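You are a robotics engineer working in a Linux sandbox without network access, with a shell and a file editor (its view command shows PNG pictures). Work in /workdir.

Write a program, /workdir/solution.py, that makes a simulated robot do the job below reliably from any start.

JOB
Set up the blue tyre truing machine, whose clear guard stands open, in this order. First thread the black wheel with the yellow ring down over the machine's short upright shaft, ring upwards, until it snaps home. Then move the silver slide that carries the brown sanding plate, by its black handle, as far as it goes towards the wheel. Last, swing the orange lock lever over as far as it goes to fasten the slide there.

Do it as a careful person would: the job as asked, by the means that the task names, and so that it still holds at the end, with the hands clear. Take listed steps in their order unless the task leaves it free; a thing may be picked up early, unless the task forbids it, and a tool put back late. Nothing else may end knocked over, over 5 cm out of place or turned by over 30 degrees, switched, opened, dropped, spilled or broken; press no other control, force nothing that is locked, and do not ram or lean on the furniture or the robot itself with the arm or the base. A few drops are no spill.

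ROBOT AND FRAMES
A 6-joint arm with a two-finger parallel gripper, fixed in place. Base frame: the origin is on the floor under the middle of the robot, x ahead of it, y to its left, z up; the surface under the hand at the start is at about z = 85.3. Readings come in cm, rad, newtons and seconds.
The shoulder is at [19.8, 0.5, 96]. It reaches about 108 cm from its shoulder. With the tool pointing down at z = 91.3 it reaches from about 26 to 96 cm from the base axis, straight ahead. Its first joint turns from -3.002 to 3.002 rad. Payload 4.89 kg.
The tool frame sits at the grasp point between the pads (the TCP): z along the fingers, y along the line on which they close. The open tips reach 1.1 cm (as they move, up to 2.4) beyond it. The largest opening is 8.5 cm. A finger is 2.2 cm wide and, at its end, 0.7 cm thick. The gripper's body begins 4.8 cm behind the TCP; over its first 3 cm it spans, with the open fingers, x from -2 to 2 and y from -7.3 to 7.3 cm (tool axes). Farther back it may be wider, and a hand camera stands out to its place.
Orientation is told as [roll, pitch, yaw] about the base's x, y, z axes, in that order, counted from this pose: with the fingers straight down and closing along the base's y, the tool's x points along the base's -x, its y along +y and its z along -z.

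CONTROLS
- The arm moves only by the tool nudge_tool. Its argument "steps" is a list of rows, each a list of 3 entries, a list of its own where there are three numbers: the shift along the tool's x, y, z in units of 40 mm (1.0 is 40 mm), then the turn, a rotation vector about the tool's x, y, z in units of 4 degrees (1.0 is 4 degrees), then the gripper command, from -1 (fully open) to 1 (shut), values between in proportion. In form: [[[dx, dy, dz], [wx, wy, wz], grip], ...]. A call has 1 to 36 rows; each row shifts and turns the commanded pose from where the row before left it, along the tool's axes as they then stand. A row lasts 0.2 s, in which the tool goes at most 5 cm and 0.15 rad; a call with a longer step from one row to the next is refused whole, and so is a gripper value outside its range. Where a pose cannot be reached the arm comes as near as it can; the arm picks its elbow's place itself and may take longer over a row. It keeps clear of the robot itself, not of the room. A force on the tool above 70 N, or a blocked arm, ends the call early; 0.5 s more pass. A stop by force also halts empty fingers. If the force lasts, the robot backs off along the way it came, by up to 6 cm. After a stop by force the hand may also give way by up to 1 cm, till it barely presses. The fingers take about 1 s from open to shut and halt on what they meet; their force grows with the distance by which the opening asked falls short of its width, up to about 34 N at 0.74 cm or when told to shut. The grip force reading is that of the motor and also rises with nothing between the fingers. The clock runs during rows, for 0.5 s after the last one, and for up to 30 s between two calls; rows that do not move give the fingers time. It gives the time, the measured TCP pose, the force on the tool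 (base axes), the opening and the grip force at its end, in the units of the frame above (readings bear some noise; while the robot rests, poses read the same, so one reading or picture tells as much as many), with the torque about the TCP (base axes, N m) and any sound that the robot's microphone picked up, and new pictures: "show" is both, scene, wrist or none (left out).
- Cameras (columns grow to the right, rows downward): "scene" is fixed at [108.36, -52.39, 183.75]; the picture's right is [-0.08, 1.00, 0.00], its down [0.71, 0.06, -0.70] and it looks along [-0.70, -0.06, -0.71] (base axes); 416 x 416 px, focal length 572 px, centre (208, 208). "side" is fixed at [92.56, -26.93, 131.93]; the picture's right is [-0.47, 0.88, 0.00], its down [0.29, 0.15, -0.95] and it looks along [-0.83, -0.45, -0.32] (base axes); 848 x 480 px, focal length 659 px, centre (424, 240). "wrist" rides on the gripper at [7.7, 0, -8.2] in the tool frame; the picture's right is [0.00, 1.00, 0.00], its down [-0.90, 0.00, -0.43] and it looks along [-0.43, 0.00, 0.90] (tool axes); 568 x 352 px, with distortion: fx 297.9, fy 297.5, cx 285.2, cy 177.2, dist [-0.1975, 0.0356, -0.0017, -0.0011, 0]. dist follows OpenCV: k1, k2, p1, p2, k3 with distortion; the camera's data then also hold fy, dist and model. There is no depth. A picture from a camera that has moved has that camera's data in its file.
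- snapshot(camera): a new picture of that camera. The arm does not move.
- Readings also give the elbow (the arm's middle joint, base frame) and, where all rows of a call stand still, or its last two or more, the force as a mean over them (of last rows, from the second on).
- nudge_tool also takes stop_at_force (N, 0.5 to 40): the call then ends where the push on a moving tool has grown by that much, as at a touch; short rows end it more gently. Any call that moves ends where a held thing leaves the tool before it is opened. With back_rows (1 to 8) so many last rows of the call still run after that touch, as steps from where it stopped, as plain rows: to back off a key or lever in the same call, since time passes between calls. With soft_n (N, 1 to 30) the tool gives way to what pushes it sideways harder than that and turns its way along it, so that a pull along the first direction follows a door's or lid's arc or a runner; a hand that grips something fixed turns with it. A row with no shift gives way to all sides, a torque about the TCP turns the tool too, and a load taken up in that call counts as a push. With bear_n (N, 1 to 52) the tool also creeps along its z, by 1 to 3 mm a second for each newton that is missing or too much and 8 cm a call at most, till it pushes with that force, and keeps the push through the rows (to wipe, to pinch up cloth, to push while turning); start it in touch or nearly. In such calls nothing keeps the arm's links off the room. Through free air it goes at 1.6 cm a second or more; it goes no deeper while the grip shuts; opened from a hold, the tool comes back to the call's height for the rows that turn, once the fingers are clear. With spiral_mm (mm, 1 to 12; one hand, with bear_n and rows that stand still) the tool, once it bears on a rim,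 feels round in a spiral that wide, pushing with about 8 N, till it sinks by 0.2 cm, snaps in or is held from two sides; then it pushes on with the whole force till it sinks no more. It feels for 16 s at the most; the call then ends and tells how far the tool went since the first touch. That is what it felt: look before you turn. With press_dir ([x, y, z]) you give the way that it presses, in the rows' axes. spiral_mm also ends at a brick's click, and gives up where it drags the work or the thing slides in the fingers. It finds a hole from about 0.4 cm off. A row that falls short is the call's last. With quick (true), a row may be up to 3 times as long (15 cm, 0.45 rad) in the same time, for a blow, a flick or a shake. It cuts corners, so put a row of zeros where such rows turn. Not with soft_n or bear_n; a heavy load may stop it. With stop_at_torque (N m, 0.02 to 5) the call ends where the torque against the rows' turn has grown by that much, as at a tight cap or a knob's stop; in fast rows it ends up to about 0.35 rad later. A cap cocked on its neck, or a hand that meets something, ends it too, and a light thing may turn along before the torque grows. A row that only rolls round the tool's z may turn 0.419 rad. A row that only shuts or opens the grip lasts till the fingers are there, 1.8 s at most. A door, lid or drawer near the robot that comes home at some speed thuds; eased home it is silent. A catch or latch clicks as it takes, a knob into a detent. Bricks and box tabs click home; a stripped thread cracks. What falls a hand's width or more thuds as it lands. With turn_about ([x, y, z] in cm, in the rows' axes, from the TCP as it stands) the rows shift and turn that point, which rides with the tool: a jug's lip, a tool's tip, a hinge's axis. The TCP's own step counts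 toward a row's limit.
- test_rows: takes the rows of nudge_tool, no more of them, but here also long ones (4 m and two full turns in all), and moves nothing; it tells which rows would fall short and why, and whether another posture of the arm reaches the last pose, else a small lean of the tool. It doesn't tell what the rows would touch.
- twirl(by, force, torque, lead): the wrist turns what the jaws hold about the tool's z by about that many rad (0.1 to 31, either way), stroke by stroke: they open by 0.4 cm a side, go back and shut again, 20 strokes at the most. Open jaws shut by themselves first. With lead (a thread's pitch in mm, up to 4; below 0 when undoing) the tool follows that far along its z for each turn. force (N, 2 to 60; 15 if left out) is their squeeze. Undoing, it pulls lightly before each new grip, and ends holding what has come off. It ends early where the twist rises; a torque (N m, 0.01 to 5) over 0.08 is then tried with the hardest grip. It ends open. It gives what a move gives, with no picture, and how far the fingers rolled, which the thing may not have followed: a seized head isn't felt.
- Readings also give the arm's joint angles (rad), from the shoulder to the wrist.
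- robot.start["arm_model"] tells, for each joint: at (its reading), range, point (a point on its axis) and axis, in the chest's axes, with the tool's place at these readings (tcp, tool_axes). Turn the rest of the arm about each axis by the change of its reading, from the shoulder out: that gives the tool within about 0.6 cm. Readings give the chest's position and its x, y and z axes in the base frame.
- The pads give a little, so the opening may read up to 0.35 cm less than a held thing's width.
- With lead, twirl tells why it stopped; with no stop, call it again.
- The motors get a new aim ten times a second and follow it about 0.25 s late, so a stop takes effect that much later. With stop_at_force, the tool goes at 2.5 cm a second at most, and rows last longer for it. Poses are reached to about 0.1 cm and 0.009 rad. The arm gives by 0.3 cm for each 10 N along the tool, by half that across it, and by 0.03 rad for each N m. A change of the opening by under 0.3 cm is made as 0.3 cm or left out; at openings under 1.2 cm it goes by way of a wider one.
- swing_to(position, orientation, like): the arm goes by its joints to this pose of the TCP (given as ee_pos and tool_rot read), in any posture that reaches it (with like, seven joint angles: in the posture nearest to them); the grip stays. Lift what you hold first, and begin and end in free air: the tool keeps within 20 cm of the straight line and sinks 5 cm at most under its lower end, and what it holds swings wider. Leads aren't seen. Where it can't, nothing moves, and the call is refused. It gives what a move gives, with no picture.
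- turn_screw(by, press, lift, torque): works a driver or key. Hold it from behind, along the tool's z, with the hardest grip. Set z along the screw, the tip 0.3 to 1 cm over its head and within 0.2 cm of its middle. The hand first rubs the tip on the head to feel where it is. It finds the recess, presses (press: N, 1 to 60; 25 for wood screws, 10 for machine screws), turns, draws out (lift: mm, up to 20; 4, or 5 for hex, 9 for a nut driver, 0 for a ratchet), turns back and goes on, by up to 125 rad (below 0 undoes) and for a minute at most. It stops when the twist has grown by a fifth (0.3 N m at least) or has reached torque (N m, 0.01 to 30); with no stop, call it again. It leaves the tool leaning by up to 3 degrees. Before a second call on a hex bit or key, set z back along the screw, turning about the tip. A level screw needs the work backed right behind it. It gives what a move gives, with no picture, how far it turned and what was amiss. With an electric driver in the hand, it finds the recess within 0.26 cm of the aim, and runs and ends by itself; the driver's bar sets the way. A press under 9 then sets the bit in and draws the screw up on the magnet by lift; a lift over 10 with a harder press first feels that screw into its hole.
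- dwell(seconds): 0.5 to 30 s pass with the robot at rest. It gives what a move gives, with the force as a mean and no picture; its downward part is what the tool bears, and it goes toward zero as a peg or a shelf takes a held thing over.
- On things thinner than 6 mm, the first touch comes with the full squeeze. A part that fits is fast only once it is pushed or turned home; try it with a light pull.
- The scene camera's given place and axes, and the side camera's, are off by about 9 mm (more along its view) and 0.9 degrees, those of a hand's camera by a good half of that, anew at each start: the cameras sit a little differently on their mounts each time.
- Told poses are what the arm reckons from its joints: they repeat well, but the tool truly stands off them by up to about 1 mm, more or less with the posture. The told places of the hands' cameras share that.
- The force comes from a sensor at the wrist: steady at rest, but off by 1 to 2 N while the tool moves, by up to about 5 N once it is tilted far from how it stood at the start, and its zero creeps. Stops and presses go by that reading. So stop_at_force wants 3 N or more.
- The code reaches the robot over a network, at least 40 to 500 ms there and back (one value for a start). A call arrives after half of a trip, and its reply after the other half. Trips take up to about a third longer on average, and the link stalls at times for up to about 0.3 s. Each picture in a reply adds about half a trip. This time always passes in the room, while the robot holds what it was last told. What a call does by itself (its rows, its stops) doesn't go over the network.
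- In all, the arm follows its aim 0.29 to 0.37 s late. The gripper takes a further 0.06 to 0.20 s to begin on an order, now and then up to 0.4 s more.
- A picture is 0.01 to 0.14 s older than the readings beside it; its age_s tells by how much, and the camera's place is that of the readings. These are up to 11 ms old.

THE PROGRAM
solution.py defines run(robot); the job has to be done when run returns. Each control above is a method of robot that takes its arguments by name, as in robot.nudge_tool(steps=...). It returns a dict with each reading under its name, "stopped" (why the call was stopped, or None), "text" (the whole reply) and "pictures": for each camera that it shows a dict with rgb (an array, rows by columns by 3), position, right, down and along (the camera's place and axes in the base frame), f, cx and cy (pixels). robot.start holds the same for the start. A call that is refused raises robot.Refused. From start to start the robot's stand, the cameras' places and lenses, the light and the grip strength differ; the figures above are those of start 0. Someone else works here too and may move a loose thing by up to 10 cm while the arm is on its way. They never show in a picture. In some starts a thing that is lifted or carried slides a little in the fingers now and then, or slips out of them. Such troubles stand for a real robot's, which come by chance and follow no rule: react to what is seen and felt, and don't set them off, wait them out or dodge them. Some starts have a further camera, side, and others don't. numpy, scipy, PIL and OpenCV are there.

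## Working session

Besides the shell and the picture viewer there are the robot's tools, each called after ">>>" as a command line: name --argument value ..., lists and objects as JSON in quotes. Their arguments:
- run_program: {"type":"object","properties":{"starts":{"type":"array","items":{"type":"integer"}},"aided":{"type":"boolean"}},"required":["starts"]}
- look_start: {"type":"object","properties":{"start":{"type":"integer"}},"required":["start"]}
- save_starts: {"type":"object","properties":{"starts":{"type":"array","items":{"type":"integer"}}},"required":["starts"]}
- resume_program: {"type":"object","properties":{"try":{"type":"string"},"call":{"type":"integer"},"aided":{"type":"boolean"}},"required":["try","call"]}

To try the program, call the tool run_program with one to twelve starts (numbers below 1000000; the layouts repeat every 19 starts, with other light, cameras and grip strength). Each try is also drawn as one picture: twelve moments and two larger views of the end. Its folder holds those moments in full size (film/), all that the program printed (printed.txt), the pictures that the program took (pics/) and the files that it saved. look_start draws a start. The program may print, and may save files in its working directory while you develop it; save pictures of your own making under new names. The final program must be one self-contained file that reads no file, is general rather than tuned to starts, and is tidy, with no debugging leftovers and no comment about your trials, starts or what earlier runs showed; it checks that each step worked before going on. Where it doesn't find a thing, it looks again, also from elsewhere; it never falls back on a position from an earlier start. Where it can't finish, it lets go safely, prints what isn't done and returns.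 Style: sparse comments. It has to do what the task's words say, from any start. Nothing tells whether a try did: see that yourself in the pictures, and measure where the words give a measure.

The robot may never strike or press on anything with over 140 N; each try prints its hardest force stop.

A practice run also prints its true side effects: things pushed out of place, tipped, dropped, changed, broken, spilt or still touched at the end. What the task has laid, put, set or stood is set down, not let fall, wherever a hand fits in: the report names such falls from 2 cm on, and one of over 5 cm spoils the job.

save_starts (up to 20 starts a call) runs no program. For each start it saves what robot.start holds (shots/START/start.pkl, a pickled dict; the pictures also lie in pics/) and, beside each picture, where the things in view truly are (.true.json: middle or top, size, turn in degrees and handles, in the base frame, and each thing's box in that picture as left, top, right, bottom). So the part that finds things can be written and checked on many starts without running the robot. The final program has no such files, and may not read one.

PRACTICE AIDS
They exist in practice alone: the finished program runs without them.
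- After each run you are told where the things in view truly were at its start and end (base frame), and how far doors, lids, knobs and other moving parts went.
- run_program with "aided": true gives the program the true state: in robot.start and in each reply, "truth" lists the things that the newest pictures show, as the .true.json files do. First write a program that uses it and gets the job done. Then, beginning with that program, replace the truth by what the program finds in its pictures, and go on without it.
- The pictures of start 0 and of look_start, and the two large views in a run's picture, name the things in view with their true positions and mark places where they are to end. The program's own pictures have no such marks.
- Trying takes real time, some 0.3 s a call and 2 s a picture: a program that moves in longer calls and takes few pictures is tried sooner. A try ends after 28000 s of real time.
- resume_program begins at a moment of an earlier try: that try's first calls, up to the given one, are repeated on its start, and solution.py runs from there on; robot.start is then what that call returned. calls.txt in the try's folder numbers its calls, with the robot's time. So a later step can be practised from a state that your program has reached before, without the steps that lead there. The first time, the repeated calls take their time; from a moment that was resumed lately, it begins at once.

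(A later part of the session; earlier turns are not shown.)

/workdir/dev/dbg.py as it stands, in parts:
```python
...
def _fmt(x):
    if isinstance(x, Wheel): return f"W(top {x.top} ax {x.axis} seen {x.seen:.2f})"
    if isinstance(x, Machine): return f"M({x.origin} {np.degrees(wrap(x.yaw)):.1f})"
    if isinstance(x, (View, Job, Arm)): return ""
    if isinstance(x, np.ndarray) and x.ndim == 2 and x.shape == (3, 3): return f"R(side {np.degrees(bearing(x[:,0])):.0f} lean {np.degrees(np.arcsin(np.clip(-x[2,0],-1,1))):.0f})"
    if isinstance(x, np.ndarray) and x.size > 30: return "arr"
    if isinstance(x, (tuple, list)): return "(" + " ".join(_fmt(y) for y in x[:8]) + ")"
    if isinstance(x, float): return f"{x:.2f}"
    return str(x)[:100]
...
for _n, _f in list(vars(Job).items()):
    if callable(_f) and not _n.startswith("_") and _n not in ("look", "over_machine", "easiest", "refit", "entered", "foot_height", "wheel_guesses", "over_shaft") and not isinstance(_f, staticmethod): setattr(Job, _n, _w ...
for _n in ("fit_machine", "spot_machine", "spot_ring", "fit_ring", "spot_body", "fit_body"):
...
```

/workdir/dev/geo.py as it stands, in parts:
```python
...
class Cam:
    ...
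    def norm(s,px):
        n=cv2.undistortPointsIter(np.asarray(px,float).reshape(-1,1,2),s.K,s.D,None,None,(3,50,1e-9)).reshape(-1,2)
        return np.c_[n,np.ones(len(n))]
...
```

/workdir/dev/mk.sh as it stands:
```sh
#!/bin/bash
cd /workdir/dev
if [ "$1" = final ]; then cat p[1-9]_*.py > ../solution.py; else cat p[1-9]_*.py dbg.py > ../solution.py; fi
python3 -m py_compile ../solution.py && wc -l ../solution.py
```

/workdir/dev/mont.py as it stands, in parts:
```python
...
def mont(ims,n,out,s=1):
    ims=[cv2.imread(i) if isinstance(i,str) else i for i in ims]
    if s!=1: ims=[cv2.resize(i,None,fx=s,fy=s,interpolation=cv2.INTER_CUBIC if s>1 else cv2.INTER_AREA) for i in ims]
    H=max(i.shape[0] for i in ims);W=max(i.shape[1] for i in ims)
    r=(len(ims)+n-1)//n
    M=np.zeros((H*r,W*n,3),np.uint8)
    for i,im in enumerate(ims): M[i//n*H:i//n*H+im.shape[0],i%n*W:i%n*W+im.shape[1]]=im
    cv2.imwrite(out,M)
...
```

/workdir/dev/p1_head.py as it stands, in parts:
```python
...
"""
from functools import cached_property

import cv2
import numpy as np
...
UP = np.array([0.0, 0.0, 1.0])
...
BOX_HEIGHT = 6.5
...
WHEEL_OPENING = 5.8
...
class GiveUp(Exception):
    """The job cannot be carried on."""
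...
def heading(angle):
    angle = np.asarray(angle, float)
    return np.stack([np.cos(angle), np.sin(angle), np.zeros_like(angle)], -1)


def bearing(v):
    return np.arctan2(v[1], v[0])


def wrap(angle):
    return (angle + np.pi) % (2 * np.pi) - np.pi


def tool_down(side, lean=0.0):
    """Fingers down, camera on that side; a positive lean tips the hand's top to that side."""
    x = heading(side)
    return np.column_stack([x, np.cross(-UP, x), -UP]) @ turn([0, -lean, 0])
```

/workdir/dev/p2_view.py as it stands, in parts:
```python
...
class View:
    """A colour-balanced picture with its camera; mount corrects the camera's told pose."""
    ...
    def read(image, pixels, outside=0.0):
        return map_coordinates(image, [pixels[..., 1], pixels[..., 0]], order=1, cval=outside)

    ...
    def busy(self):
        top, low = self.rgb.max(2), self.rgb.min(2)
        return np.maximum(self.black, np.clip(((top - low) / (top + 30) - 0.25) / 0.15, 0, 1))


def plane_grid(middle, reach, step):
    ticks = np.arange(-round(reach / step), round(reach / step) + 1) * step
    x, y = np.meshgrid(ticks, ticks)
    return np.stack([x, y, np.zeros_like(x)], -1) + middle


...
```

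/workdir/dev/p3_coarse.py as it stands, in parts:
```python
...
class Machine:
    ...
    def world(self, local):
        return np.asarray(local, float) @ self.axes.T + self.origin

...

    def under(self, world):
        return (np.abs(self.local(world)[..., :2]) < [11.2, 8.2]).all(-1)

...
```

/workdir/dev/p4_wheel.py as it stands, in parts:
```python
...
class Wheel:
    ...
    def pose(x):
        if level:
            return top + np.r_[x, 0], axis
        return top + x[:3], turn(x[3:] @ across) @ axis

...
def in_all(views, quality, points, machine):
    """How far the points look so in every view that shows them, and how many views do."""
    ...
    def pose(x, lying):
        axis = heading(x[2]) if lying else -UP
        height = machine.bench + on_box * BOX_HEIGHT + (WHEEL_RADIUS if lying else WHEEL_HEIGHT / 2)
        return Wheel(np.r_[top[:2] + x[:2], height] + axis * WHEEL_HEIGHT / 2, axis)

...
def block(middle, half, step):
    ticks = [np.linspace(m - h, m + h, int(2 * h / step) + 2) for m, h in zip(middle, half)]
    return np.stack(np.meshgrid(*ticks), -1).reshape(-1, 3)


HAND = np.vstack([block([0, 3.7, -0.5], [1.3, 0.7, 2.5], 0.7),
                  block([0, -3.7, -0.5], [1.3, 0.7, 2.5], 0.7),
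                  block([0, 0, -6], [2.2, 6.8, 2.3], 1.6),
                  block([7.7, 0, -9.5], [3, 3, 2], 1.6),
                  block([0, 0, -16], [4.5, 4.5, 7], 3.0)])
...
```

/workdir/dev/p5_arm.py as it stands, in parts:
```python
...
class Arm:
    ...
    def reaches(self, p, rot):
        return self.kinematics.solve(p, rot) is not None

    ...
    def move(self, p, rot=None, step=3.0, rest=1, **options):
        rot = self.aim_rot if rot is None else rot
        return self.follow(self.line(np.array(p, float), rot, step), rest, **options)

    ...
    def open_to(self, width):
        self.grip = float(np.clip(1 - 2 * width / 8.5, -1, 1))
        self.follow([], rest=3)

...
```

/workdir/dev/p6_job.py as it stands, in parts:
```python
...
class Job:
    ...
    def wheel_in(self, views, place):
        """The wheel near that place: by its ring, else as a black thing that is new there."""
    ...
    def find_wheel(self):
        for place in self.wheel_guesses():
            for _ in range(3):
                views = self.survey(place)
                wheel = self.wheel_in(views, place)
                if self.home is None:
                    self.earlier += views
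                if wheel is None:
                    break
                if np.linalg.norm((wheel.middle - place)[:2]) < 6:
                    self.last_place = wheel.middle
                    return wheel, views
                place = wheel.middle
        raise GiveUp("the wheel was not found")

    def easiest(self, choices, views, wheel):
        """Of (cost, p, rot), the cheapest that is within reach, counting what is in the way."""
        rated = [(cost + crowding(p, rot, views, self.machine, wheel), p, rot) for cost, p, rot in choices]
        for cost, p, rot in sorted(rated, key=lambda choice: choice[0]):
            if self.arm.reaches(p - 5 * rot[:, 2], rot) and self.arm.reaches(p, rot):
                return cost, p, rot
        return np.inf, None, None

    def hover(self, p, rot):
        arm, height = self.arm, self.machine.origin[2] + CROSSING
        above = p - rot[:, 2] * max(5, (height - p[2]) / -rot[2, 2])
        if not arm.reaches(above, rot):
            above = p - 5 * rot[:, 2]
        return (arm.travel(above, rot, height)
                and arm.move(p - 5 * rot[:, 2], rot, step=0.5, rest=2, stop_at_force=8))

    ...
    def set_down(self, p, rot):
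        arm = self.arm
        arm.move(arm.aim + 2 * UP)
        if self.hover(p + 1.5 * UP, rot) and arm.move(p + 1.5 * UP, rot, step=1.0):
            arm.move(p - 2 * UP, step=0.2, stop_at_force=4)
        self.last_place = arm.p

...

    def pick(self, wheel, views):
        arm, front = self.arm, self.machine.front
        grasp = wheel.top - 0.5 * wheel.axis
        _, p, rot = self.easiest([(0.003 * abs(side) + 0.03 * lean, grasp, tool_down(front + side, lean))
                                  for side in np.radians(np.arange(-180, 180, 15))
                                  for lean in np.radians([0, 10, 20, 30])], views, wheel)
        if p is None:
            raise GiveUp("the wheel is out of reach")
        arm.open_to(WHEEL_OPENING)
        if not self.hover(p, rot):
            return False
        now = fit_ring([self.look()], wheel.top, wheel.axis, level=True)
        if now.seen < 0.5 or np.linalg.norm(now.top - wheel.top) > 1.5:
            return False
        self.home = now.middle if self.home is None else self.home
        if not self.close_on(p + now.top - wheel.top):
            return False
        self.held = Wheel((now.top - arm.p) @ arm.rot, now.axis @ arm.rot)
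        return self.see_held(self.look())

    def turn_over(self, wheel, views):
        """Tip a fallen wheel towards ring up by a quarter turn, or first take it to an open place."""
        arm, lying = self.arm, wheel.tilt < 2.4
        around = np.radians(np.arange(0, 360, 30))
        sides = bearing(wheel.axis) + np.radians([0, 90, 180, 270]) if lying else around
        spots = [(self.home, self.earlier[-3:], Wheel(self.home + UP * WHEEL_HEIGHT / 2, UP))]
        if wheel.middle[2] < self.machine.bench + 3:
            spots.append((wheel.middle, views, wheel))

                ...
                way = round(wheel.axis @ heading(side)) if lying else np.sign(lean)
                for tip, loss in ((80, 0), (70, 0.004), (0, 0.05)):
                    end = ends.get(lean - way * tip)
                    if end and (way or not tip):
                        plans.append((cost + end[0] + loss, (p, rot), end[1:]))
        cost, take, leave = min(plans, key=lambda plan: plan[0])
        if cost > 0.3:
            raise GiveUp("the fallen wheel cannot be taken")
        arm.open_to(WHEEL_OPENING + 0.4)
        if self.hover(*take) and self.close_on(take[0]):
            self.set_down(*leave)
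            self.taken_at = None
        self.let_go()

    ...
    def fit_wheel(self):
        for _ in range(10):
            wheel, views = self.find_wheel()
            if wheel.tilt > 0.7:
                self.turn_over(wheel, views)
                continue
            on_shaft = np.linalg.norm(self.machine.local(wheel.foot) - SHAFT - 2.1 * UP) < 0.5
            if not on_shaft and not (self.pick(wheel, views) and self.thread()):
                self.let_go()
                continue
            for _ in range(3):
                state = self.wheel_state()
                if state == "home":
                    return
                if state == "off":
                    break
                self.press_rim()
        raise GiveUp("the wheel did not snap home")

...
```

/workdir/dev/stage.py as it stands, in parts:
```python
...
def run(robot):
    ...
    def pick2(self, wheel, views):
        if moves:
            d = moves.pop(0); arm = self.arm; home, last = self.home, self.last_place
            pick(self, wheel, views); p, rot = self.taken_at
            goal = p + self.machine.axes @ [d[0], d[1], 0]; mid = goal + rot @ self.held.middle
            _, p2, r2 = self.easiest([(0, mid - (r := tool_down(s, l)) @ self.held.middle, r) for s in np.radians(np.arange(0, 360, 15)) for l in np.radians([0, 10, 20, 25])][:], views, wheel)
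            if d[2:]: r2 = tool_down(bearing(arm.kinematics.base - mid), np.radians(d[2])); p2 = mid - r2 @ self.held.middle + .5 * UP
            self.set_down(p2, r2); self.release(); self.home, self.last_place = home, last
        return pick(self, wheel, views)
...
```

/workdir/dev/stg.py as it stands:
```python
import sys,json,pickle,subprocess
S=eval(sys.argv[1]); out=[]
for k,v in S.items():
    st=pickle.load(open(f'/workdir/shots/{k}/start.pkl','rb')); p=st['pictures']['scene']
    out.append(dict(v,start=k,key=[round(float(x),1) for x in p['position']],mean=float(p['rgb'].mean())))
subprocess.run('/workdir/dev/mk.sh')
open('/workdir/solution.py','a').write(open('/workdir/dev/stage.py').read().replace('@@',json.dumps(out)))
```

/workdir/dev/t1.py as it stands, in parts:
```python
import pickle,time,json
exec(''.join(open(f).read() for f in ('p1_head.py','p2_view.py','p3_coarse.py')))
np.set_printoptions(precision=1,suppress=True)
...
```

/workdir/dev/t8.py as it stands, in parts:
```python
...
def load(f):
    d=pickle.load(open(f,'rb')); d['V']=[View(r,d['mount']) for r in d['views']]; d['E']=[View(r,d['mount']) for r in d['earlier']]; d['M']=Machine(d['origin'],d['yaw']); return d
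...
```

View /workdir/pics/z.png

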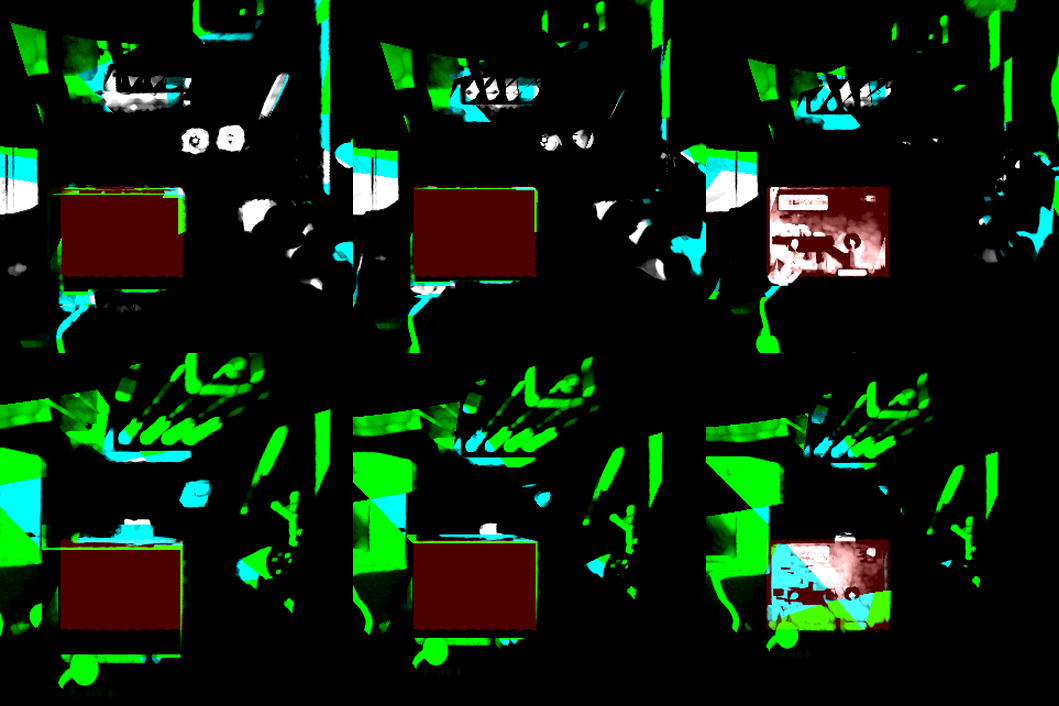

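```bash
cd /workdir/dev
python3 - <<'EOF'
def sub(f,a,b,n=1):
    s=open(f).read(); assert a in s,(f,a); open(f,'w').write(s.replace(a,b) if n==0 else s.replace(a,b,n))
s=open('p4_wheel.py').read()
a=s.index('HAND = ')
s=s[:a]+'''HAND = np.vstack([block([0, 3.7, -0.5], [1.2, 0.7, 2.5], 0.7),
                  block([0, -3.7, -0.5], [1.2, 0.7, 2.5], 0.7),
                  block([0, 0, -6], [2.2, 6.8, 2.3], 1.6),
                  block([7.7, 0, -9.5], [3, 3, 2], 1.6),
                  block([0, 0, -16], [4.5, 4.5, 7], 3.0)])

# Lower and upper corners: box, switch, slide with motor and lever, shaft, guard, wall, bench.
OBSTACLES = np.array([[[-11, -8, -9], [11, 8, 0.1]], [[6.5, 3.7, 0], [9.5, 7.5, 2]],
                      [[-9.5, -8, 0], [0, 2.2, 6.4]], [[3.3, -3.2, 0], [5.7, -0.8, 2]],
                      [[-3, -16, 0], [10, -7, 12.5]], [[-99, -99, -9], [99, -23, 99]],
                      [[-99, -99, -99], [99, 99, -BOX_HEIGHT]]])


class Clutter:
    """Maps of low and of tall things round the machine, from (views, the wheel's place in them)."""
    REACH, STEP = 50, 0.5

    def __init__(self, machine, sightings):
        self.machine = machine
        self.low, self.tall = (self.layer(height, sightings) for height in (2.0, 7.0))
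        self.tall = cv2.GaussianBlur(self.tall, (0, 0), 1.5)

    def layer(self, height, sightings):
        points = self.machine.world(plane_grid((height - BOX_HEIGHT) * UP, self.REACH, self.STEP))
        layer = 0
        for views, wheel_place in sightings:
            busy, count = in_all(views, "busy", points, self.machine)
            foreign = np.linalg.norm((points - wheel_place)[..., :2], axis=-1) > 3.0
            layer = np.maximum(layer, busy * foreign * np.select([count > 1, count > 0], [1, 0.15]))
        return layer * ~self.machine.under(points)

    def cost(self, p, rot):
        """Grows with the part of the hand that would meet something in this pose."""
        local = self.machine.local(p + HAND @ rot.T)
        solid = ((local[:, None] > OBSTACLES[:, 0]) & (local[:, None] < OBSTACLES[:, 1])).all(2).any(1)
        cells, height = (local[:, :2] + self.REACH) / self.STEP, local[:, 2] + BOX_HEIGHT
        return np.mean(20 * solid + 3 * View.read(self.low, cells) * (height < 4.5)
                       + 8 * View.read(self.tall, cells) * (height < 18))


'''
open('p4_wheel.py','w').write(s)
sub('p2_view.py','''        return np.maximum(self.black, np.clip(((top - low) / (top + 30) - 0.25) / 0.15, 0, 1))
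''','''        coloured = np.clip(((top - low) / (top + 30) - 0.25) / 0.15, 0, 1)
        return cv2.dilate(np.maximum(self.black, coloured), np.ones((3, 3)))
''')
f='p6_job.py'
s=open(f).read()
a=s.index('    def easiest'); b=s.index('    def hover')
s=s[:a]+'''    def grasps(self, clutter, point, depth, sides, leans):
        """Reachable poses with point that far beyond the TCP, as (cost, p, rot)."""
        found = []
        for side in sides:
            for lean in np.radians(leans):
                rot = tool_down(side, lean)
                p = point - depth * rot[:, 2]
                if self.arm.reaches(p - 5 * rot[:, 2], rot) and self.arm.reaches(p, rot):
                    found.append((clutter.cost(p, rot) + 0.02 * abs(lean), p, rot))
        return found

'''+s[b:]
a=s.index('    def pick('); b=s.index('        arm.open_to(WHEEL_OPENING)\n        if not self.hover')
s=s[:a]+'''    def pick(self, wheel, clutter):
        arm, front = self.arm, self.machine.front
        choices = self.grasps(clutter, wheel.top - 0.5 * wheel.axis, 0,
                              front + np.radians(np.arange(0, 360, 15)), [0, 10, 20, 30])
        if not choices:
            raise GiveUp("the wheel is out of reach")
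        _, p, rot = min(choices, key=lambda c: c[0] + 0.004 * abs(wrap(bearing(c[2][:, 0]) - front)))
'''+s[b:]
a=s.index('    def turn_over'); b=s.index('        arm.open_to(WHEEL_OPENING + 0.4)')
s=s[:a]+'''    def turn_over(self, wheel, clutter):
        """Take a fallen wheel and set it down nearer to ring up, or at least better placed for that."""
        arm, around, leans = self.arm, np.radians(np.arange(0, 360, 30)), range(-50, 51, 10)
        sides = bearing(wheel.axis) + np.radians([0, 90, 180, 270]) if wheel.tilt < 2.4 else around
        takes = self.grasps(clutter, wheel.middle, 1.1, sides, leans)
        places = [self.home] + ([] if self.machine.under(wheel.middle) else [wheel.middle])
        leaves = [grasp for place in places for grasp in self.grasps(clutter, place, 1.1, around, leans)]
        inward = heading(bearing(arm.kinematics.base - self.home))

        def cost(plan):
            take, leave = plan
            axis = leave[2] @ take[2].T @ wheel.axis
            tilt = np.arccos(np.clip(axis[2], -1, 1))
            quarters = round(tilt / (np.pi / 2))
            askew = abs(tilt - quarters * np.pi / 2)
            left = 0.15 * quarters - 0.05 * (axis @ inward if quarters else 0)
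            return take[0] + leave[0] + left + (0.05 * askew if askew < 0.4 else np.inf)

        plan = min(product(takes, leaves), key=cost, default=None)
        if plan is None or cost(plan) > 0.7:
            raise GiveUp("the fallen wheel cannot be taken")
        take, leave = plan[0][1:], plan[1][1:]
'''+s[b:]
s=s.replace('''                    self.last_place = wheel.middle
                    return wheel, views
''','''                    self.last_place = wheel.middle
                    sightings = [(views, wheel.middle)]
                    if self.home is not None:
                        sightings.append((self.earlier, self.home))
                    return wheel, Clutter(self.machine, sightings)
''')
s=s.replace("wheel, views = self.find_wheel()","wheel, clutter = self.find_wheel()").replace("self.turn_over(wheel, views)","self.turn_over(wheel, clutter)").replace("self.pick(wheel, views)","self.pick(wheel, clutter)")
open(f,'w').write(s)
sub('p1_head.py','from functools import cached_property\n','from functools import cached_property\nfrom itertools import product\n')
sub('dbg.py','"easiest"','"grasps"')
sub('dbg.py','(View, Job, Arm)','(View, Job, Arm, Clutter)')
s=open('stage.py').read()
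a=s.index('            goal = p + self'); b=s.index('            self.set_down(p2, r2)')
s=s[:a]+'''            mid = p + rot @ self.held.middle + self.machine.axes @ [d[0], d[1], 0]
            lean = np.degrees(np.arcsin(-rot[2, 0]))
            ch = self.grasps(views, mid + 1.3 * UP, 0, np.radians(np.arange(0, 360, 15)), [lean] if not d[2:] else [lean + d[2]])
            _, p2, r2 = min(ch, key=lambda c: c[0]); print("staged cost", round(_, 3))
'''+s[b:]
open('stage.py','w').write(s)
EOF
cat > t13.py <<'EOF'
from t8 import *
class R: pass
class Stop(Exception): pass
for run,k,st in (('021_start10',1,10),('021_start10',2,10),('021_start9',1,9),('021_start9',3,9),('021_start8',1,8),('021_start8',3,8),('021_start5',1,5)):
    d=load(f'/workdir/runs/{run}/w_{k:02d}.pkl'); M=d['M']
    r=R(); r.start=pickle.load(open(f'/workdir/shots/{st}/start.pkl','rb'))
    J=Job(r); J.machine,J.home,J.earlier=M,d['home'],d['E']; t=time.time()
    w=J.wheel_in(d['V'],d['place']); C=Clutter(M,[(d['V'],w.middle),(d['E'],d['home'])])
    def desc(p,rot): return f"{M.local(p).round(1)} side {np.degrees(wrap(bearing(rot[:,0])-M.yaw)):.0f} lean {np.degrees(np.arcsin(-rot[2,0])):.0f} c {C.cost(p,rot):.3f}"
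    T=[]
    J.arm.open_to=lambda w:None; J.hover=lambda *a:T.append(a) or True; J.close_on=lambda p:True; J.set_down=lambda *a:T.append(a); J.let_go=lambda:None
    try: J.turn_over(w,C); print(run,k,(w.axis@M.axes).round(1),'|',desc(*T[0]),'->',desc(*T[1]),(T[1][1]@T[0][1].T@w.axis@M.axes).round(2),round(time.time()-t,1))
    except GiveUp as e: print(run,k,e)
EOF
python3 t13.py
```

```text
021_start10 1 [1. 0. 0.] | [ 2.6  9.9 -3.3] side -87 lean -10 c 0.135 -> [20.2 16.9 -3.5] side 45 lean -0 c 0.087 [-0.7   0.71 -0.  ] 4.7
021_start10 2 [1. 0. 0.] | [ 2.7  9.8 -3.3] side -88 lean -10 c 0.188 -> [20.2 16.9 -3.5] side 45 lean -0 c 0.082 [-0.7   0.71 -0.  ] 5.3
021_start9 1 [-0.1 -1.   0. ] | [13.2 10.1 -3.2] side -95 lean -0 c 0.023 -> [13.2 10.1 -3.2] side -135 lean -0 c 0.005 [-0.71 -0.71  0.  ] 5.9
021_start9 3 [0.7 0.7 0. ] | [20.1 16.9 -3.2] side -136 lean -0 c 0.010 -> [20.1 16.9 -3.2] side 15 lean -0 c 0.001 [-0.97 -0.26  0.  ] 5.2
021_start8 1 [ 0.  0. -1.] | [8.9 2.9 2.5] side -105 lean -50 c 0.011 -> [20.2 17.6 -3.8] side 75 lean 40 c 0.112 [-0.26 -0.97 -0.  ] 3.5
021_start8 3 [1.  0.2 0. ] | [20.  17.2 -3.2] side 12 lean -0 c 0.002 -> [20.  17.  -3.6] side 165 lean -0 c 0.014 [-0.97  0.26  0.  ] 3.4
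021_start5 1 [ 1. -0.  0.] | [12.8  6.4 -3.3] side 180 lean -10 c 0.086 -> [12.6  6.4 -3.2] side 15 lean -0 c 0.028 [-0.95 -0.25  0.17] 2.9
```

```bash
cd /workdir/dev
python3 - <<'EOF'
def sub(f,a,b,n=1):
    s=open(f).read(); assert a in s,(f,a); open(f,'w').write(s.replace(a,b) if n==0 else s.replace(a,b,n))
sub('p3_coarse.py','''    def under(self, world):
        return (np.abs(self.local(world)[..., :2]) < [11.2, 8.2]).all(-1)''','''    def under(self, world, margin=0.2):
        return (np.abs(self.local(world)[..., :2]) - margin < [11, 8]).all(-1)''')
sub('p4_wheel.py','return layer * ~self.machine.under(points)','return layer * ~self.machine.under(points, 1.5)')
sub('p4_wheel.py','axis=-1) > 3.0\n','axis=-1) > 3.3\n')
s=open('t13.py').read()
s=s.replace("class R: pass","class R: pass\nims=[]").replace("    T=[]\n","    T=[]; ims.append((np.dstack([C.low,C.low,np.maximum(C.low*0,C.tall)*1.5+0.2*M.under(M.world(plane_grid(np.zeros(3),50,.5)))]).clip(0,1)*255).astype(np.uint8)[70:180,60:180][::-1])\n")
s+="mont(ims,4,'/workdir/pics/z.png',2.6)\n"
open('t13.py','w').write(s)
EOF
python3 t13.py
```

```text
021_start10 1 [1. 0. 0.] | [ 2.6  9.7 -3.2] side -87 lean -0 c 0.003 -> [20.2 16.9 -3.5] side 45 lean -0 c 0.087 [-0.7   0.71  0.  ] 3.6
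021_start10 2 [1. 0. 0.] | [ 2.7  9.8 -3.3] side -88 lean -10 c 0.038 -> [20.2 16.9 -3.5] side 45 lean -0 c 0.082 [-0.7   0.71 -0.  ] 3.1
021_start9 1 [-0.1 -1.   0. ] | [13.2 10.1 -3.2] side -95 lean -0 c 0.001 -> [13.2 10.1 -3.2] side -135 lean -0 c 0.005 [-0.71 -0.71  0.  ] 3.2
021_start9 3 [0.7 0.7 0. ] | [20.1 16.9 -3.2] side -136 lean -0 c 0.007 -> [20.1 16.9 -3.2] side 15 lean -0 c 0.001 [-0.97 -0.26  0.  ] 3.2
021_start8 1 [ 0.  0. -1.] | [8.5 2.7 2.6] side -75 lean -40 c 0.003 -> [20.2 17.6 -3.8] side 75 lean 40 c 0.112 [-0.25 -0.95 -0.17] 4.3
021_start8 3 [1.  0.2 0. ] | [20.  17.2 -3.2] side 12 lean -0 c 0.002 -> [20.  17.  -3.6] side 165 lean -0 c 0.014 [-0.97  0.26  0.  ] 3.5
021_start5 1 [ 1. -0.  0.] | [12.6  6.4 -3.2] side 180 lean -0 c 0.021 -> [12.6  6.4 -3.2] side 15 lean -0 c 0.023 [-0.97 -0.26  0.  ] 3.3
```

View /workdir/pics/z.png

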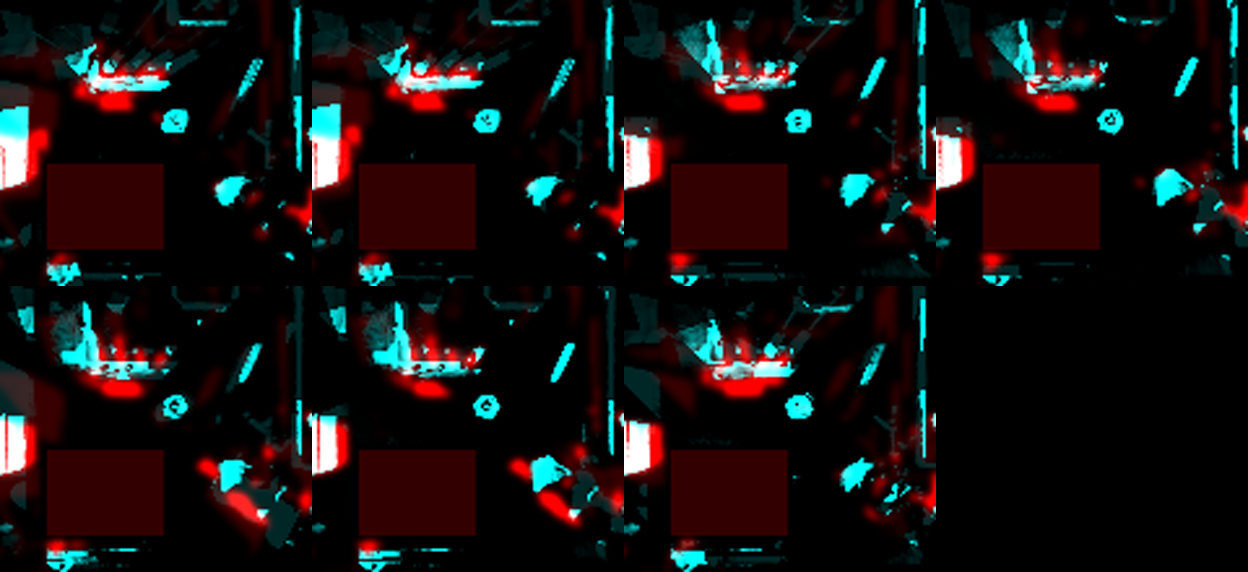

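```bash
cd /workdir/dev
python3 - <<'EOF'
def sub(f,a,b,n=1):
    s=open(f).read(); assert a in s,(f,a); open(f,'w').write(s.replace(a,b) if n==0 else s.replace(a,b,n))
sub('p6_job.py','''            left = 0.15 * quarters - 0.05 * (axis @ inward if quarters else 0)
            return take[0] + leave[0] + left + (0.05 * askew if askew < 0.4 else np.inf)
''','''            if askew > (0.5 if quarters else 0.72):
                return np.inf
            left = 0.15 * quarters - 0.05 * (axis @ inward if quarters else 0)
            return take[0] + leave[0] + left + 0.08 * askew
''')
sub('p6_job.py','''        if self.hover(p + 1.5 * UP, rot) and arm.move(p + 1.5 * UP, rot, step=1.0):
            arm.move(p - 2 * UP, step=0.2, stop_at_force=4)
''','''        if self.hover(p + 2 * UP, rot) and arm.move(p + 2 * UP, step=0.5, stop_at_force=6):
            arm.move(p - 2 * UP, step=0.2, stop_at_force=4)
''')
sub('p4_wheel.py','''block([0, 0, -16], [4.5, 4.5, 7], 3.0)])''','''block([0, 0, -16], [4.5, 4.5, 7], 3.0),
                  block([0, 0, -29], [6.5, 6.5, 4], 3.5)])''')
s=open('t13.py').read()
s=s.replace("    except GiveUp","""    except ZeroDivisionError: pass
    except GiveUp""").replace('''c {C.cost(p,rot):.3f}"''','''c {C.cost(p,rot):.3f} {parts(p,rot)}"
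    def parts(p,rot):
        local=M.local(p+HAND@rot.T); cells,h=(local[:,:2]+50)/.5,local[:,2]+6.5
        return ((local[:, None] > OBSTACLES[:, 0]) & (local[:, None] < OBSTACLES[:, 1])).all(2).sum(0).nonzero()[0],round((View.read(C.low,cells)*(h<4.5)).sum(),1),round((View.read(C.tall,cells)*(h<18)).sum(),1)''')
open('t13.py','w').write(s)
EOF
python3 t13.py | sed 's/np.float[0-9]*//g; s/array//g; s/, dtype=int64//g'
```

```text
021_start10 1 [1. 0. 0.] | [ 2.6  9.7 -3.2] side -87 lean -0 c 0.002 (([]), (0.7), (0.0)) -> [20.2 16.9 -3.5] side 45 lean -0 c 0.077 (([]), (3.3), (7.1)) [-0.7   0.71  0.  ] 3.0
021_start10 2 [1. 0. 0.] | [ 2.7  9.8 -3.3] side -88 lean -10 c 0.034 (([2]), (3.1), (0.0)) -> [20.2 16.9 -3.5] side 45 lean -0 c 0.072 (([]), (4.0), (6.4)) [-0.7   0.71 -0.  ] 3.0
021_start9 1 [-0.1 -1.   0. ] | [13.2 10.1 -3.2] side -95 lean -0 c 0.001 (([]), (0.0), (0.1)) -> [13.5 10.9 -3.6] side -105 lean -50 c 0.042 (([]), (2.9), (3.4)) [-0.17 -0.62  0.77] 3.3
021_start9 3 [0.7 0.7 0. ] | [20.2 17.  -3.3] side 44 lean 10 c 0.000 (([]), (0.0), (0.0)) -> [20.3 17.7 -3.6] side -105 lean -50 c 0.029 (([]), (3.7), (1.8)) [-0.13 -0.48  0.87] 3.2
021_start8 1 [ 0.  0. -1.] | [8.9 2.9 2.5] side -105 lean -50 c 0.009 (([]), (0.0), (1.0)) -> [20.2 17.6 -3.8] side 75 lean 40 c 0.099 (([]), (10.0), (7.1)) [-0.26 -0.97 -0.  ] 2.6
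021_start8 3 [1.  0.2 0. ] | [20.  17.2 -3.2] side 12 lean -0 c 0.002 (([]), (0.0), (0.2)) -> [20.2 18.  -3.6] side -105 lean -50 c 0.028 (([]), (2.6), (2.0)) [-0.17 -0.62  0.77] 3.2
021_start5 1 [ 1. -0.  0.] | [12.6  6.4 -3.2] side 180 lean -0 c 0.019 (([]), (5.4), (0.0)) -> [12.6  6.4 -3.2] side 15 lean -0 c 0.020 (([]), (5.6), (0.1)) [-0.97 -0.26  0.  ] 3.0
```

```bash
cd /workdir/dev; python3 stg.py "{8:dict(drops=[[5.7,-1.5,3.6,0,0]]),9:dict(drops=[[17,12,0,0,-50]]),10:dict(drops=[[3,8.6,6,0,0]])}"
```

```text
1180 ../solution.py
```

>>> run_program --starts '[8,9,10]' --aided true

```text
start 8: the program ran to its end; ended at 350 s after 155 calls; force stops 0; side effects: rear wheel tipped; truer feed was not taken as far as it goes; truer lock was not taken as far as it goes; picture: runs/022_start8/film.png
truly, at the start (base frame, cm): truer arbor middle [30.1, -71.1, 93.8], turned to 0.0 degrees (shut 0.0, open 360.0); truer feed slide middle [24.2, -65.2, 93.8], slid to 0.0 (shut 0.0, open 2.6); truer feed lock lever middle [24.9, -62.2, 94.2], turned to 0.0 degrees (shut 0.0, open 70.0); tyre warmer lid middle [19.0, -41.8, 93.4], turned to -0.0 degrees (shut 0.0, open 105.0); warmer heat dial middle [22.9, -32.0, 92.5], turned to 0.0 degrees (shut 0.0, open 140.0); sprung abrasive plate middle [26.7, -67.7, 95.8], slid to -0.0 (shut 0.0, open 0.3); tyre warmer middle [21.2, -39.6, 88.9], turned 135.0 degrees; hex driver middle [46.0, -48.2, 93.8], turned 135.0 degrees; tyre truer middle [28.3, -66.5, 90.9], turned 135.0 degrees; truer power switch middle [38.2, -67.9, 92.4], slid to 0.0 (shut 0.0, open 1.0); hex driver middle [48.6, -50.7, 93.8], turned 135.0 degrees; sponge middle [46.0, -38.9, 86.9]; truer guard middle [22.5, -78.2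, 96.5], turned to 105.0 degrees (shut 0.0, open 105.0); hex driver middle [51.1, -53.2, 93.8], turned 135.0 degrees; tyre warmer cord middle [2.7, -54.7, 86.1]; driver stand middle [49.9, -52.0, 87.6], turned 135.0 degrees
truly, at the end (base frame, cm): truer arbor middle [30.1, -71.1, 93.8], turned to 0.2 degrees (shut 0.0, open 360.0); truer feed slide middle [24.2, -65.2, 93.8], slid to 0.0 (shut 0.0, open 2.6); truer feed lock lever middle [24.9, -62.2, 94.2], turned to 0.0 degrees (shut 0.0, open 70.0); yellow-ringed rear wheel middle [33.6, -70.3, 93.9], turned 84.0 degrees; sprung abrasive plate middle [26.7, -67.7, 95.8], slid to -0.0 (shut 0.0, open 0.3); truer power switch middle [38.2, -67.9, 92.4], slid to 0.0 (shut 0.0, open 1.0); truer guard middle [22.5, -78.2, 96.5], turned to 105.0 degrees (shut 0.0, open 105.0); tyre truer middle [28.3, -66.5, 90.9], turned 135.0 degrees; treaded touring wheel middle [48.5, -83.1, 89.8], turned -162.0 degrees; blue-ringed rear wheel middle [49.5, -64.3, 87.1], turned -175.0 degrees; treaded touring wheel middle [48.5, -83.1, 86.9], turned 175.0 degrees; hex driver middle [51.1, -53.2, 93.8], turned 135.0 degrees; hex driver middle [53.7, -55.8, 93.8], turned 135.0 degrees; hex driver middle [48.6, -50.7, 93.8], turned 135.0 degrees; tyre caddy middle [49.3, -86.6, 87.7], turned 102.0 degrees; hex driver middle [46.0, -48.2, 93.8], turned 135.0 degrees
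truly, parts that move: truer arbor turns from 0 (shut) to 360 (open) degrees: 0 at the start, 0 to 0.2 on the way, 0.2 at the end; truer feed slide slides from 0 (shut) to 26 (open) mm: 0 at the start, 0 to 0 on the way, 0 at the end; truer feed lock lever turns from 0 (shut) to 70 (open) degrees: 0 at the start, 0 to 0 on the way, 0 at the end; tyre warmer lid turns from 0 (shut) to 105 (open) degrees: -0 at the start, -0 to -0 on the way, -0 at the end; warmer heat dial turns from 0 (shut) to 140 (open) degrees: 0 at the start, 0 to 0 on the way, 0 at the end; sprung abrasive plate slides from 0 (shut) to 3 (open) mm: -0 at the start, -0 to -0 on the way, -0 at the end; truer power switch slides from 0 (shut) to 10 (open) mm: 0 at the start, 0 to 0 on the way, 0 at the end; truer guard turns from 0 (shut) to 105 (open) degrees: 105 at the start, 105 to 105 on the way, 105 at the end
{'drops': [[5.7, -1.5, 3.6, 0, 0]], 'start': 8}
saw ([20.0, 17.0, -4.6], 1, 163) true [([19.9, 16.9, -4.6], 0)]
saw ([8.4, 2.8, 0.7], 37, -178) true [([6.4, 1.0, 2.2], 90)]
saw ([8.0, 2.2, 0.4], 15, 174) true [([6.4, 1.0, 2.2], 90)]
saw ([8.1, 2.3, 0.4], 18, 176) true [([6.4, 1.0, 2.2], 90)]
saw ([8.1, 2.3, 0.4], 17, 172) true [([6.4, 1.0, 2.2], 90)]
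saw ([8.0, 2.3, 0.3], 17, 176) true [([6.4, 1.0, 2.2], 90)]
saw ([8.1, 2.3, 0.4], 18, 174) true [([6.4, 1.0, 2.2], 90)]
saw ([8.0, 2.3, 0.3], 17, 176) true [([6.4, 1.0, 2.2], 90)]
saw ([8.1, 2.4, 0.5], 18, 176) true [([6.4, 1.0, 2.2], 90)]
saw ([8.0, 2.2, 0.3], 17, 174) true [([6.4, 1.0, 2.2], 90)]
Not done: thread the wheel onto the shaft; move the slide up to the wheel; swing the lock lever over (the wheel did not snap home).

start 9: the program ran to its end; ended at 711 s after 272 calls; force stops 0; side effects: none; picture: runs/022_start9/film.png
truly, at the start (base frame, cm): truer arbor middle [26.5, -74.6, 93.8], turned to 0.0 degrees (shut 0.0, open 360.0); truer feed slide middle [20.7, -68.8, 93.8], slid to 0.0 (shut 0.0, open 2.6); truer feed lock lever middle [21.3, -65.7, 94.2], turned to 0.0 degrees (shut 0.0, open 70.0); dusting brush middle [57.9, -42.0, 85.8], turned -155.0 degrees; sponge middle [42.4, -42.4, 86.9]; microfibre cloth middle [34.7, -23.7, 85.3], its own corners [[49.0, -22.6, 85.3], [34.0, -9.7, 85.3], [21.1, -24.7, 85.6], [36.0, -37.5, 85.3]], 100% lying open; hex driver middle [42.5, -51.7, 93.8], turned 135.0 degrees; hex driver middle [45.0, -54.2, 93.8], turned 135.0 degrees; hex driver middle [47.6, -56.8, 93.8], turned 135.0 degrees; driver stand middle [46.3, -55.5, 87.6], turned 135.0 degrees; hex driver middle [50.1, -59.3, 93.8], turned 135.0 degrees; spur gear middle [66.2, -53.5, 85.9], turned 135.0 degrees; warmer heat dial middle [19.4, -35.5, 92.5], turned to 0.0 degrees (shut 0.0, open 140.0)
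truly, at the end (base frame, cm): truer arbor middle [26.5, -74.6, 93.8], turned to -0.9 degrees (shut 0.0, open 360.0); truer feed slide middle [22.5, -70.6, 93.8], slid to 2.6 (shut 0.0, open 2.6); truer feed lock lever middle [22.8, -66.0, 94.2], turned to 70.0 degrees (shut 0.0, open 70.0); sprung abrasive plate middle [24.9, -73.0, 95.8], slid to 0.06 (shut 0.0, open 0.3); yellow-ringed rear wheel middle [26.5, -74.6, 95.7], turned 151.0 degrees; truer guard middle [19.0, -81.7, 96.5], turned to 105.0 degrees (shut 0.0, open 105.0); tyre truer middle [24.7, -70.0, 90.9], turned 135.0 degrees; truer power switch middle [34.6, -71.4, 92.4], slid to 0.0 (shut 0.0, open 1.0); tyre truer plug middle [1.7, -77.5, 94.2], turned 135.0 degrees; tyre truer cord middle [7.3, -74.7, 86.7]; tyre warmer lid middle [15.5, -45.3, 93.4], turned to -0.0 degrees (shut 0.0, open 105.0); tyre warmer plug middle [-9.6, -66.2, 94.2], turned 135.0 degrees; tyre warmer cord middle [-0.8, -58.3, 86.1]; hex driver middle [42.5, -51.7, 93.8], turned 135.0 degrees; tyre warmer middle [17.7, -43.1, 88.9], turned 135.0 degrees; blue-ringed rear wheel middle [46.0, -67.9, 87.1], turned -175.0 degrees
truly, parts that move: truer arbor turns from 0 (shut) to 360 (open) degrees: 0 at the start, -0.9 to 0 on the way, -0.9 at the end; truer feed slide slides from 0 (shut) to 26 (open) mm: 0 at the start, 0 to 26 on the way, 26 at the end; truer feed lock lever turns from 0 (shut) to 70 (open) degrees: 0 at the start, 0 to 70 on the way, 70 at the end; warmer heat dial turns from 0 (shut) to 140 (open) degrees: 0 at the start, 0 to 0 on the way, 0 at the end; sprung abrasive plate slides from 0 (shut) to 3 (open) mm: -0 at the start, -0 to 0.6 on the way, 0.6 at the end; truer power switch slides from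 0 (shut) to 10 (open) mm: 0 at the start, 0 to 0 on the way, 0 at the end; truer guard turns from 0 (shut) to 105 (open) degrees: 105 at the start, 105 to 105 on the way, 105 at the end; tyre warmer lid turns from 0 (shut) to 105 (open) degrees: -0 at the start, -0 to -0 on the way, -0 at the end
{'drops': [[17, 12, 0, 0, -50]], 'start': 9}
saw ([20.1, 17.0, -4.7], 2, 128) true [([19.8, 17.1, -4.6], 0)]
#38 None ['out of reach, approached as far as the arm can: row 2 (row 2: joint 3 at its end (1 is at the shoulder); short by 1.6 cm and 0.0 rad)']
saw ([13.5, 11.8, -3.7], 55, -132) true [([13.4, 11.8, -3.7], 54)]
#55 stopped in row 5: the held thing left the tool; the commanded pose is now the measured one []
saw ([16.6, 9.1, -4.3], 90, 98) true [([16.6, 9.1, -4.2], 90)]
saw ([16.7, 9.1, -4.3], 90, 121) true [([16.7, 9.1, -4.3], 90)]
saw ([16.6, 9.1, -4.3], 90, 121) true [([16.6, 9.1, -4.3], 90)]
saw ([16.6, 9.0, -4.3], 90, 120) true [([16.7, 9.1, -4.3], 90)]
#141 stopped in row 9: the held thing left the tool; the commanded pose is now the measured one []
saw ([12.7, 11.2, -4.7], 180, -180) true [([12.7, 11.3, -4.6], 180)]
saw ([13.3, 15.9, -4.7], 180, -180) true [([13.0, 12.3, -4.2], 90)]
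saw ([13.1, 12.5, -4.3], 90, -149) true [([13.0, 12.3, -4.2], 90)]
saw ([18.3, 16.4, -4.7], 1, 142) true [([18.1, 16.5, -4.6], 0)]
Done: the wheel is home, the slide is at its stop and the lever is locked.

start 10: the program ran to its end; ended at 619 s after 241 calls; force stops 0; side effects: truer feed was not taken as far as it goes; truer lock was not taken as far as it goes; picture: runs/022_start10/film.png
truly, at the start (base frame, cm): truer arbor middle [33.6, -74.6, 93.8], turned to 0.0 degrees (shut 0.0, open 360.0); truer feed slide middle [27.7, -68.8, 93.8], slid to 0.0 (shut 0.0, open 2.6); truer feed lock lever middle [28.4, -65.7, 94.2], turned to 0.0 degrees (shut 0.0, open 70.0); tyre warmer lid middle [22.6, -45.3, 93.4], turned to -0.0 degrees (shut 0.0, open 105.0); warmer heat dial middle [26.4, -35.5, 92.5], turned to 0.0 degrees (shut 0.0, open 140.0); tyre warmer middle [24.7, -43.1, 88.9], turned 135.0 degrees; hex driver middle [49.6, -51.7, 93.8], turned 135.0 degrees; sprung abrasive plate middle [30.2, -71.2, 95.8], slid to -0.0 (shut 0.0, open 0.3); hex driver middle [52.1, -54.2, 93.8], turned 135.0 degrees; sponge middle [49.5, -42.4, 86.9]; truer power switch middle [41.7, -71.4, 92.4], slid to 0.0 (shut 0.0, open 1.0); hex driver middle [54.7, -56.8, 93.8], turned 135.0 degrees; tyre truer middle [31.8, -70.0, 90.9], turned 135.0 degrees; driver stand middle [53.4, -55.5, 87.6], turned 135.0 degrees; hex driver middle [57.2, -59.3, 93.8], turned 135.0 degrees; microfibre cloth middle [41.7, -23.7, 85.3], its own corners [[56.1, -22.6, 85.3], [41.1, -9.7, 85.3], [28.1, -24.7, 85.6], [43.1, -37.5, 85.3]], 100% lying open
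truly, at the end (base frame, cm): truer arbor middle [33.6, -74.6, 93.8], turned to 0.0 degrees (shut 0.0, open 360.0); truer feed slide middle [27.7, -68.8, 93.8], slid to 0.0 (shut 0.0, open 2.6); truer feed lock lever middle [28.4, -65.7, 94.2], turned to 0.0 degrees (shut 0.0, open 70.0); sprung abrasive plate middle [30.2, -71.2, 95.8], slid to -0.0 (shut 0.0, open 0.3); truer power switch middle [41.7, -71.4, 92.4], slid to 0.0 (shut 0.0, open 1.0); yellow-ringed rear wheel middle [40.1, -63.7, 87.1], turned -137.0 degrees; tyre truer middle [31.8, -70.0, 90.9], turned 135.0 degrees; hex driver middle [49.6, -51.7, 93.8], turned 135.0 degrees; hex driver middle [52.1, -54.2, 93.8], turned 135.0 degrees; truer guard middle [26.0, -81.7, 96.5], turned to 105.0 degrees (shut 0.0, open 105.0); hex driver middle [54.7, -56.8, 93.8], turned 135.0 degrees; hex driver middle [57.2, -59.3, 93.8], turned 135.0 degrees; blue-ringed rear wheel middle [53.0, -67.9, 87.1], turned -175.0 degrees; driver stand middle [53.4, -55.5, 87.6], turned 135.0 degrees; tyre warmer lid middle [22.6, -45.3, 93.4], turned to -0.0 degrees (shut 0.0, open 105.0); treaded touring wheel middle [52.1, -86.6, 89.8], turned -162.0 degrees
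truly, parts that move: truer arbor turns from 0 (shut) to 360 (open) degrees: 0 at the start, 0 to 0 on the way, 0 at the end; truer feed slide slides from 0 (shut) to 26 (open) mm: 0 at the start, 0 to 0 on the way, 0 at the end; truer feed lock lever turns from 0 (shut) to 70 (open) degrees: 0 at the start, 0 to 0 on the way, 0 at the end; tyre warmer lid turns from 0 (shut) to 105 (open) degrees: -0 at the start, -0 to -0 on the way, -0 at the end; warmer heat dial turns from 0 (shut) to 140 (open) degrees: 0 at the start, 0 to 0 on the way, 0 at the end; sprung abrasive plate slides from 0 (shut) to 3 (open) mm: -0 at the start, -0 to -0 on the way, -0 at the end; truer power switch slides from 0 (shut) to 10 (open) mm: 0 at the start, 0 to 0 on the way, 0 at the end; truer guard turns from 0 (shut) to 105 (open) degrees: 105 at the start, 105 to 105 on the way, 105 at the end
{'drops': [[3, 8.6, 6, 0, 0]], 'start': 10}
saw ([20.1, 17.0, -4.7], 4, 139) true [([20.0, 17.0, -4.6], 0)]
saw ([2.5, 13.9, -4.7], 180, -180) true [([2.8, 14.1, -4.6], 180)]
saw ([2.3, 13.8, -4.7], 180, -180) true [([2.5, 14.0, -4.6], 180)]
saw ([1.9, 13.7, -4.7], 180, -180) true [([2.1, 13.9, -4.6], 180)]
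#100 stopped in row 6: the held thing left the tool; the commanded pose is now the measured one ['heard: thud']
saw ([1.3, 10.2, -4.7], 2, 79) true [([1.2, 10.3, -4.6], 0)]
saw ([1.4, 10.2, -4.6], 2, 91) true [([1.4, 10.2, -4.6], 0)]
saw ([1.3, 10.1, -4.7], 2, 84) true [([1.3, 10.2, -4.6], 0)]
saw ([1.4, 10.1, -4.7], 3, 90) true [([1.4, 10.2, -4.6], 0)]
saw ([1.3, 10.2, -4.7], 3, 82) true [([1.3, 10.2, -4.6], 0)]
saw ([1.4, 10.1, -4.7], 2, 90) true [([1.4, 10.2, -4.6], 0)]
#238 stopped in row 4: the held thing left the tool; the commanded pose is now the measured one []
Not done: thread the wheel onto the shaft; move the slide up to the wheel; swing the lock lever over (the wheel did not snap home).
```

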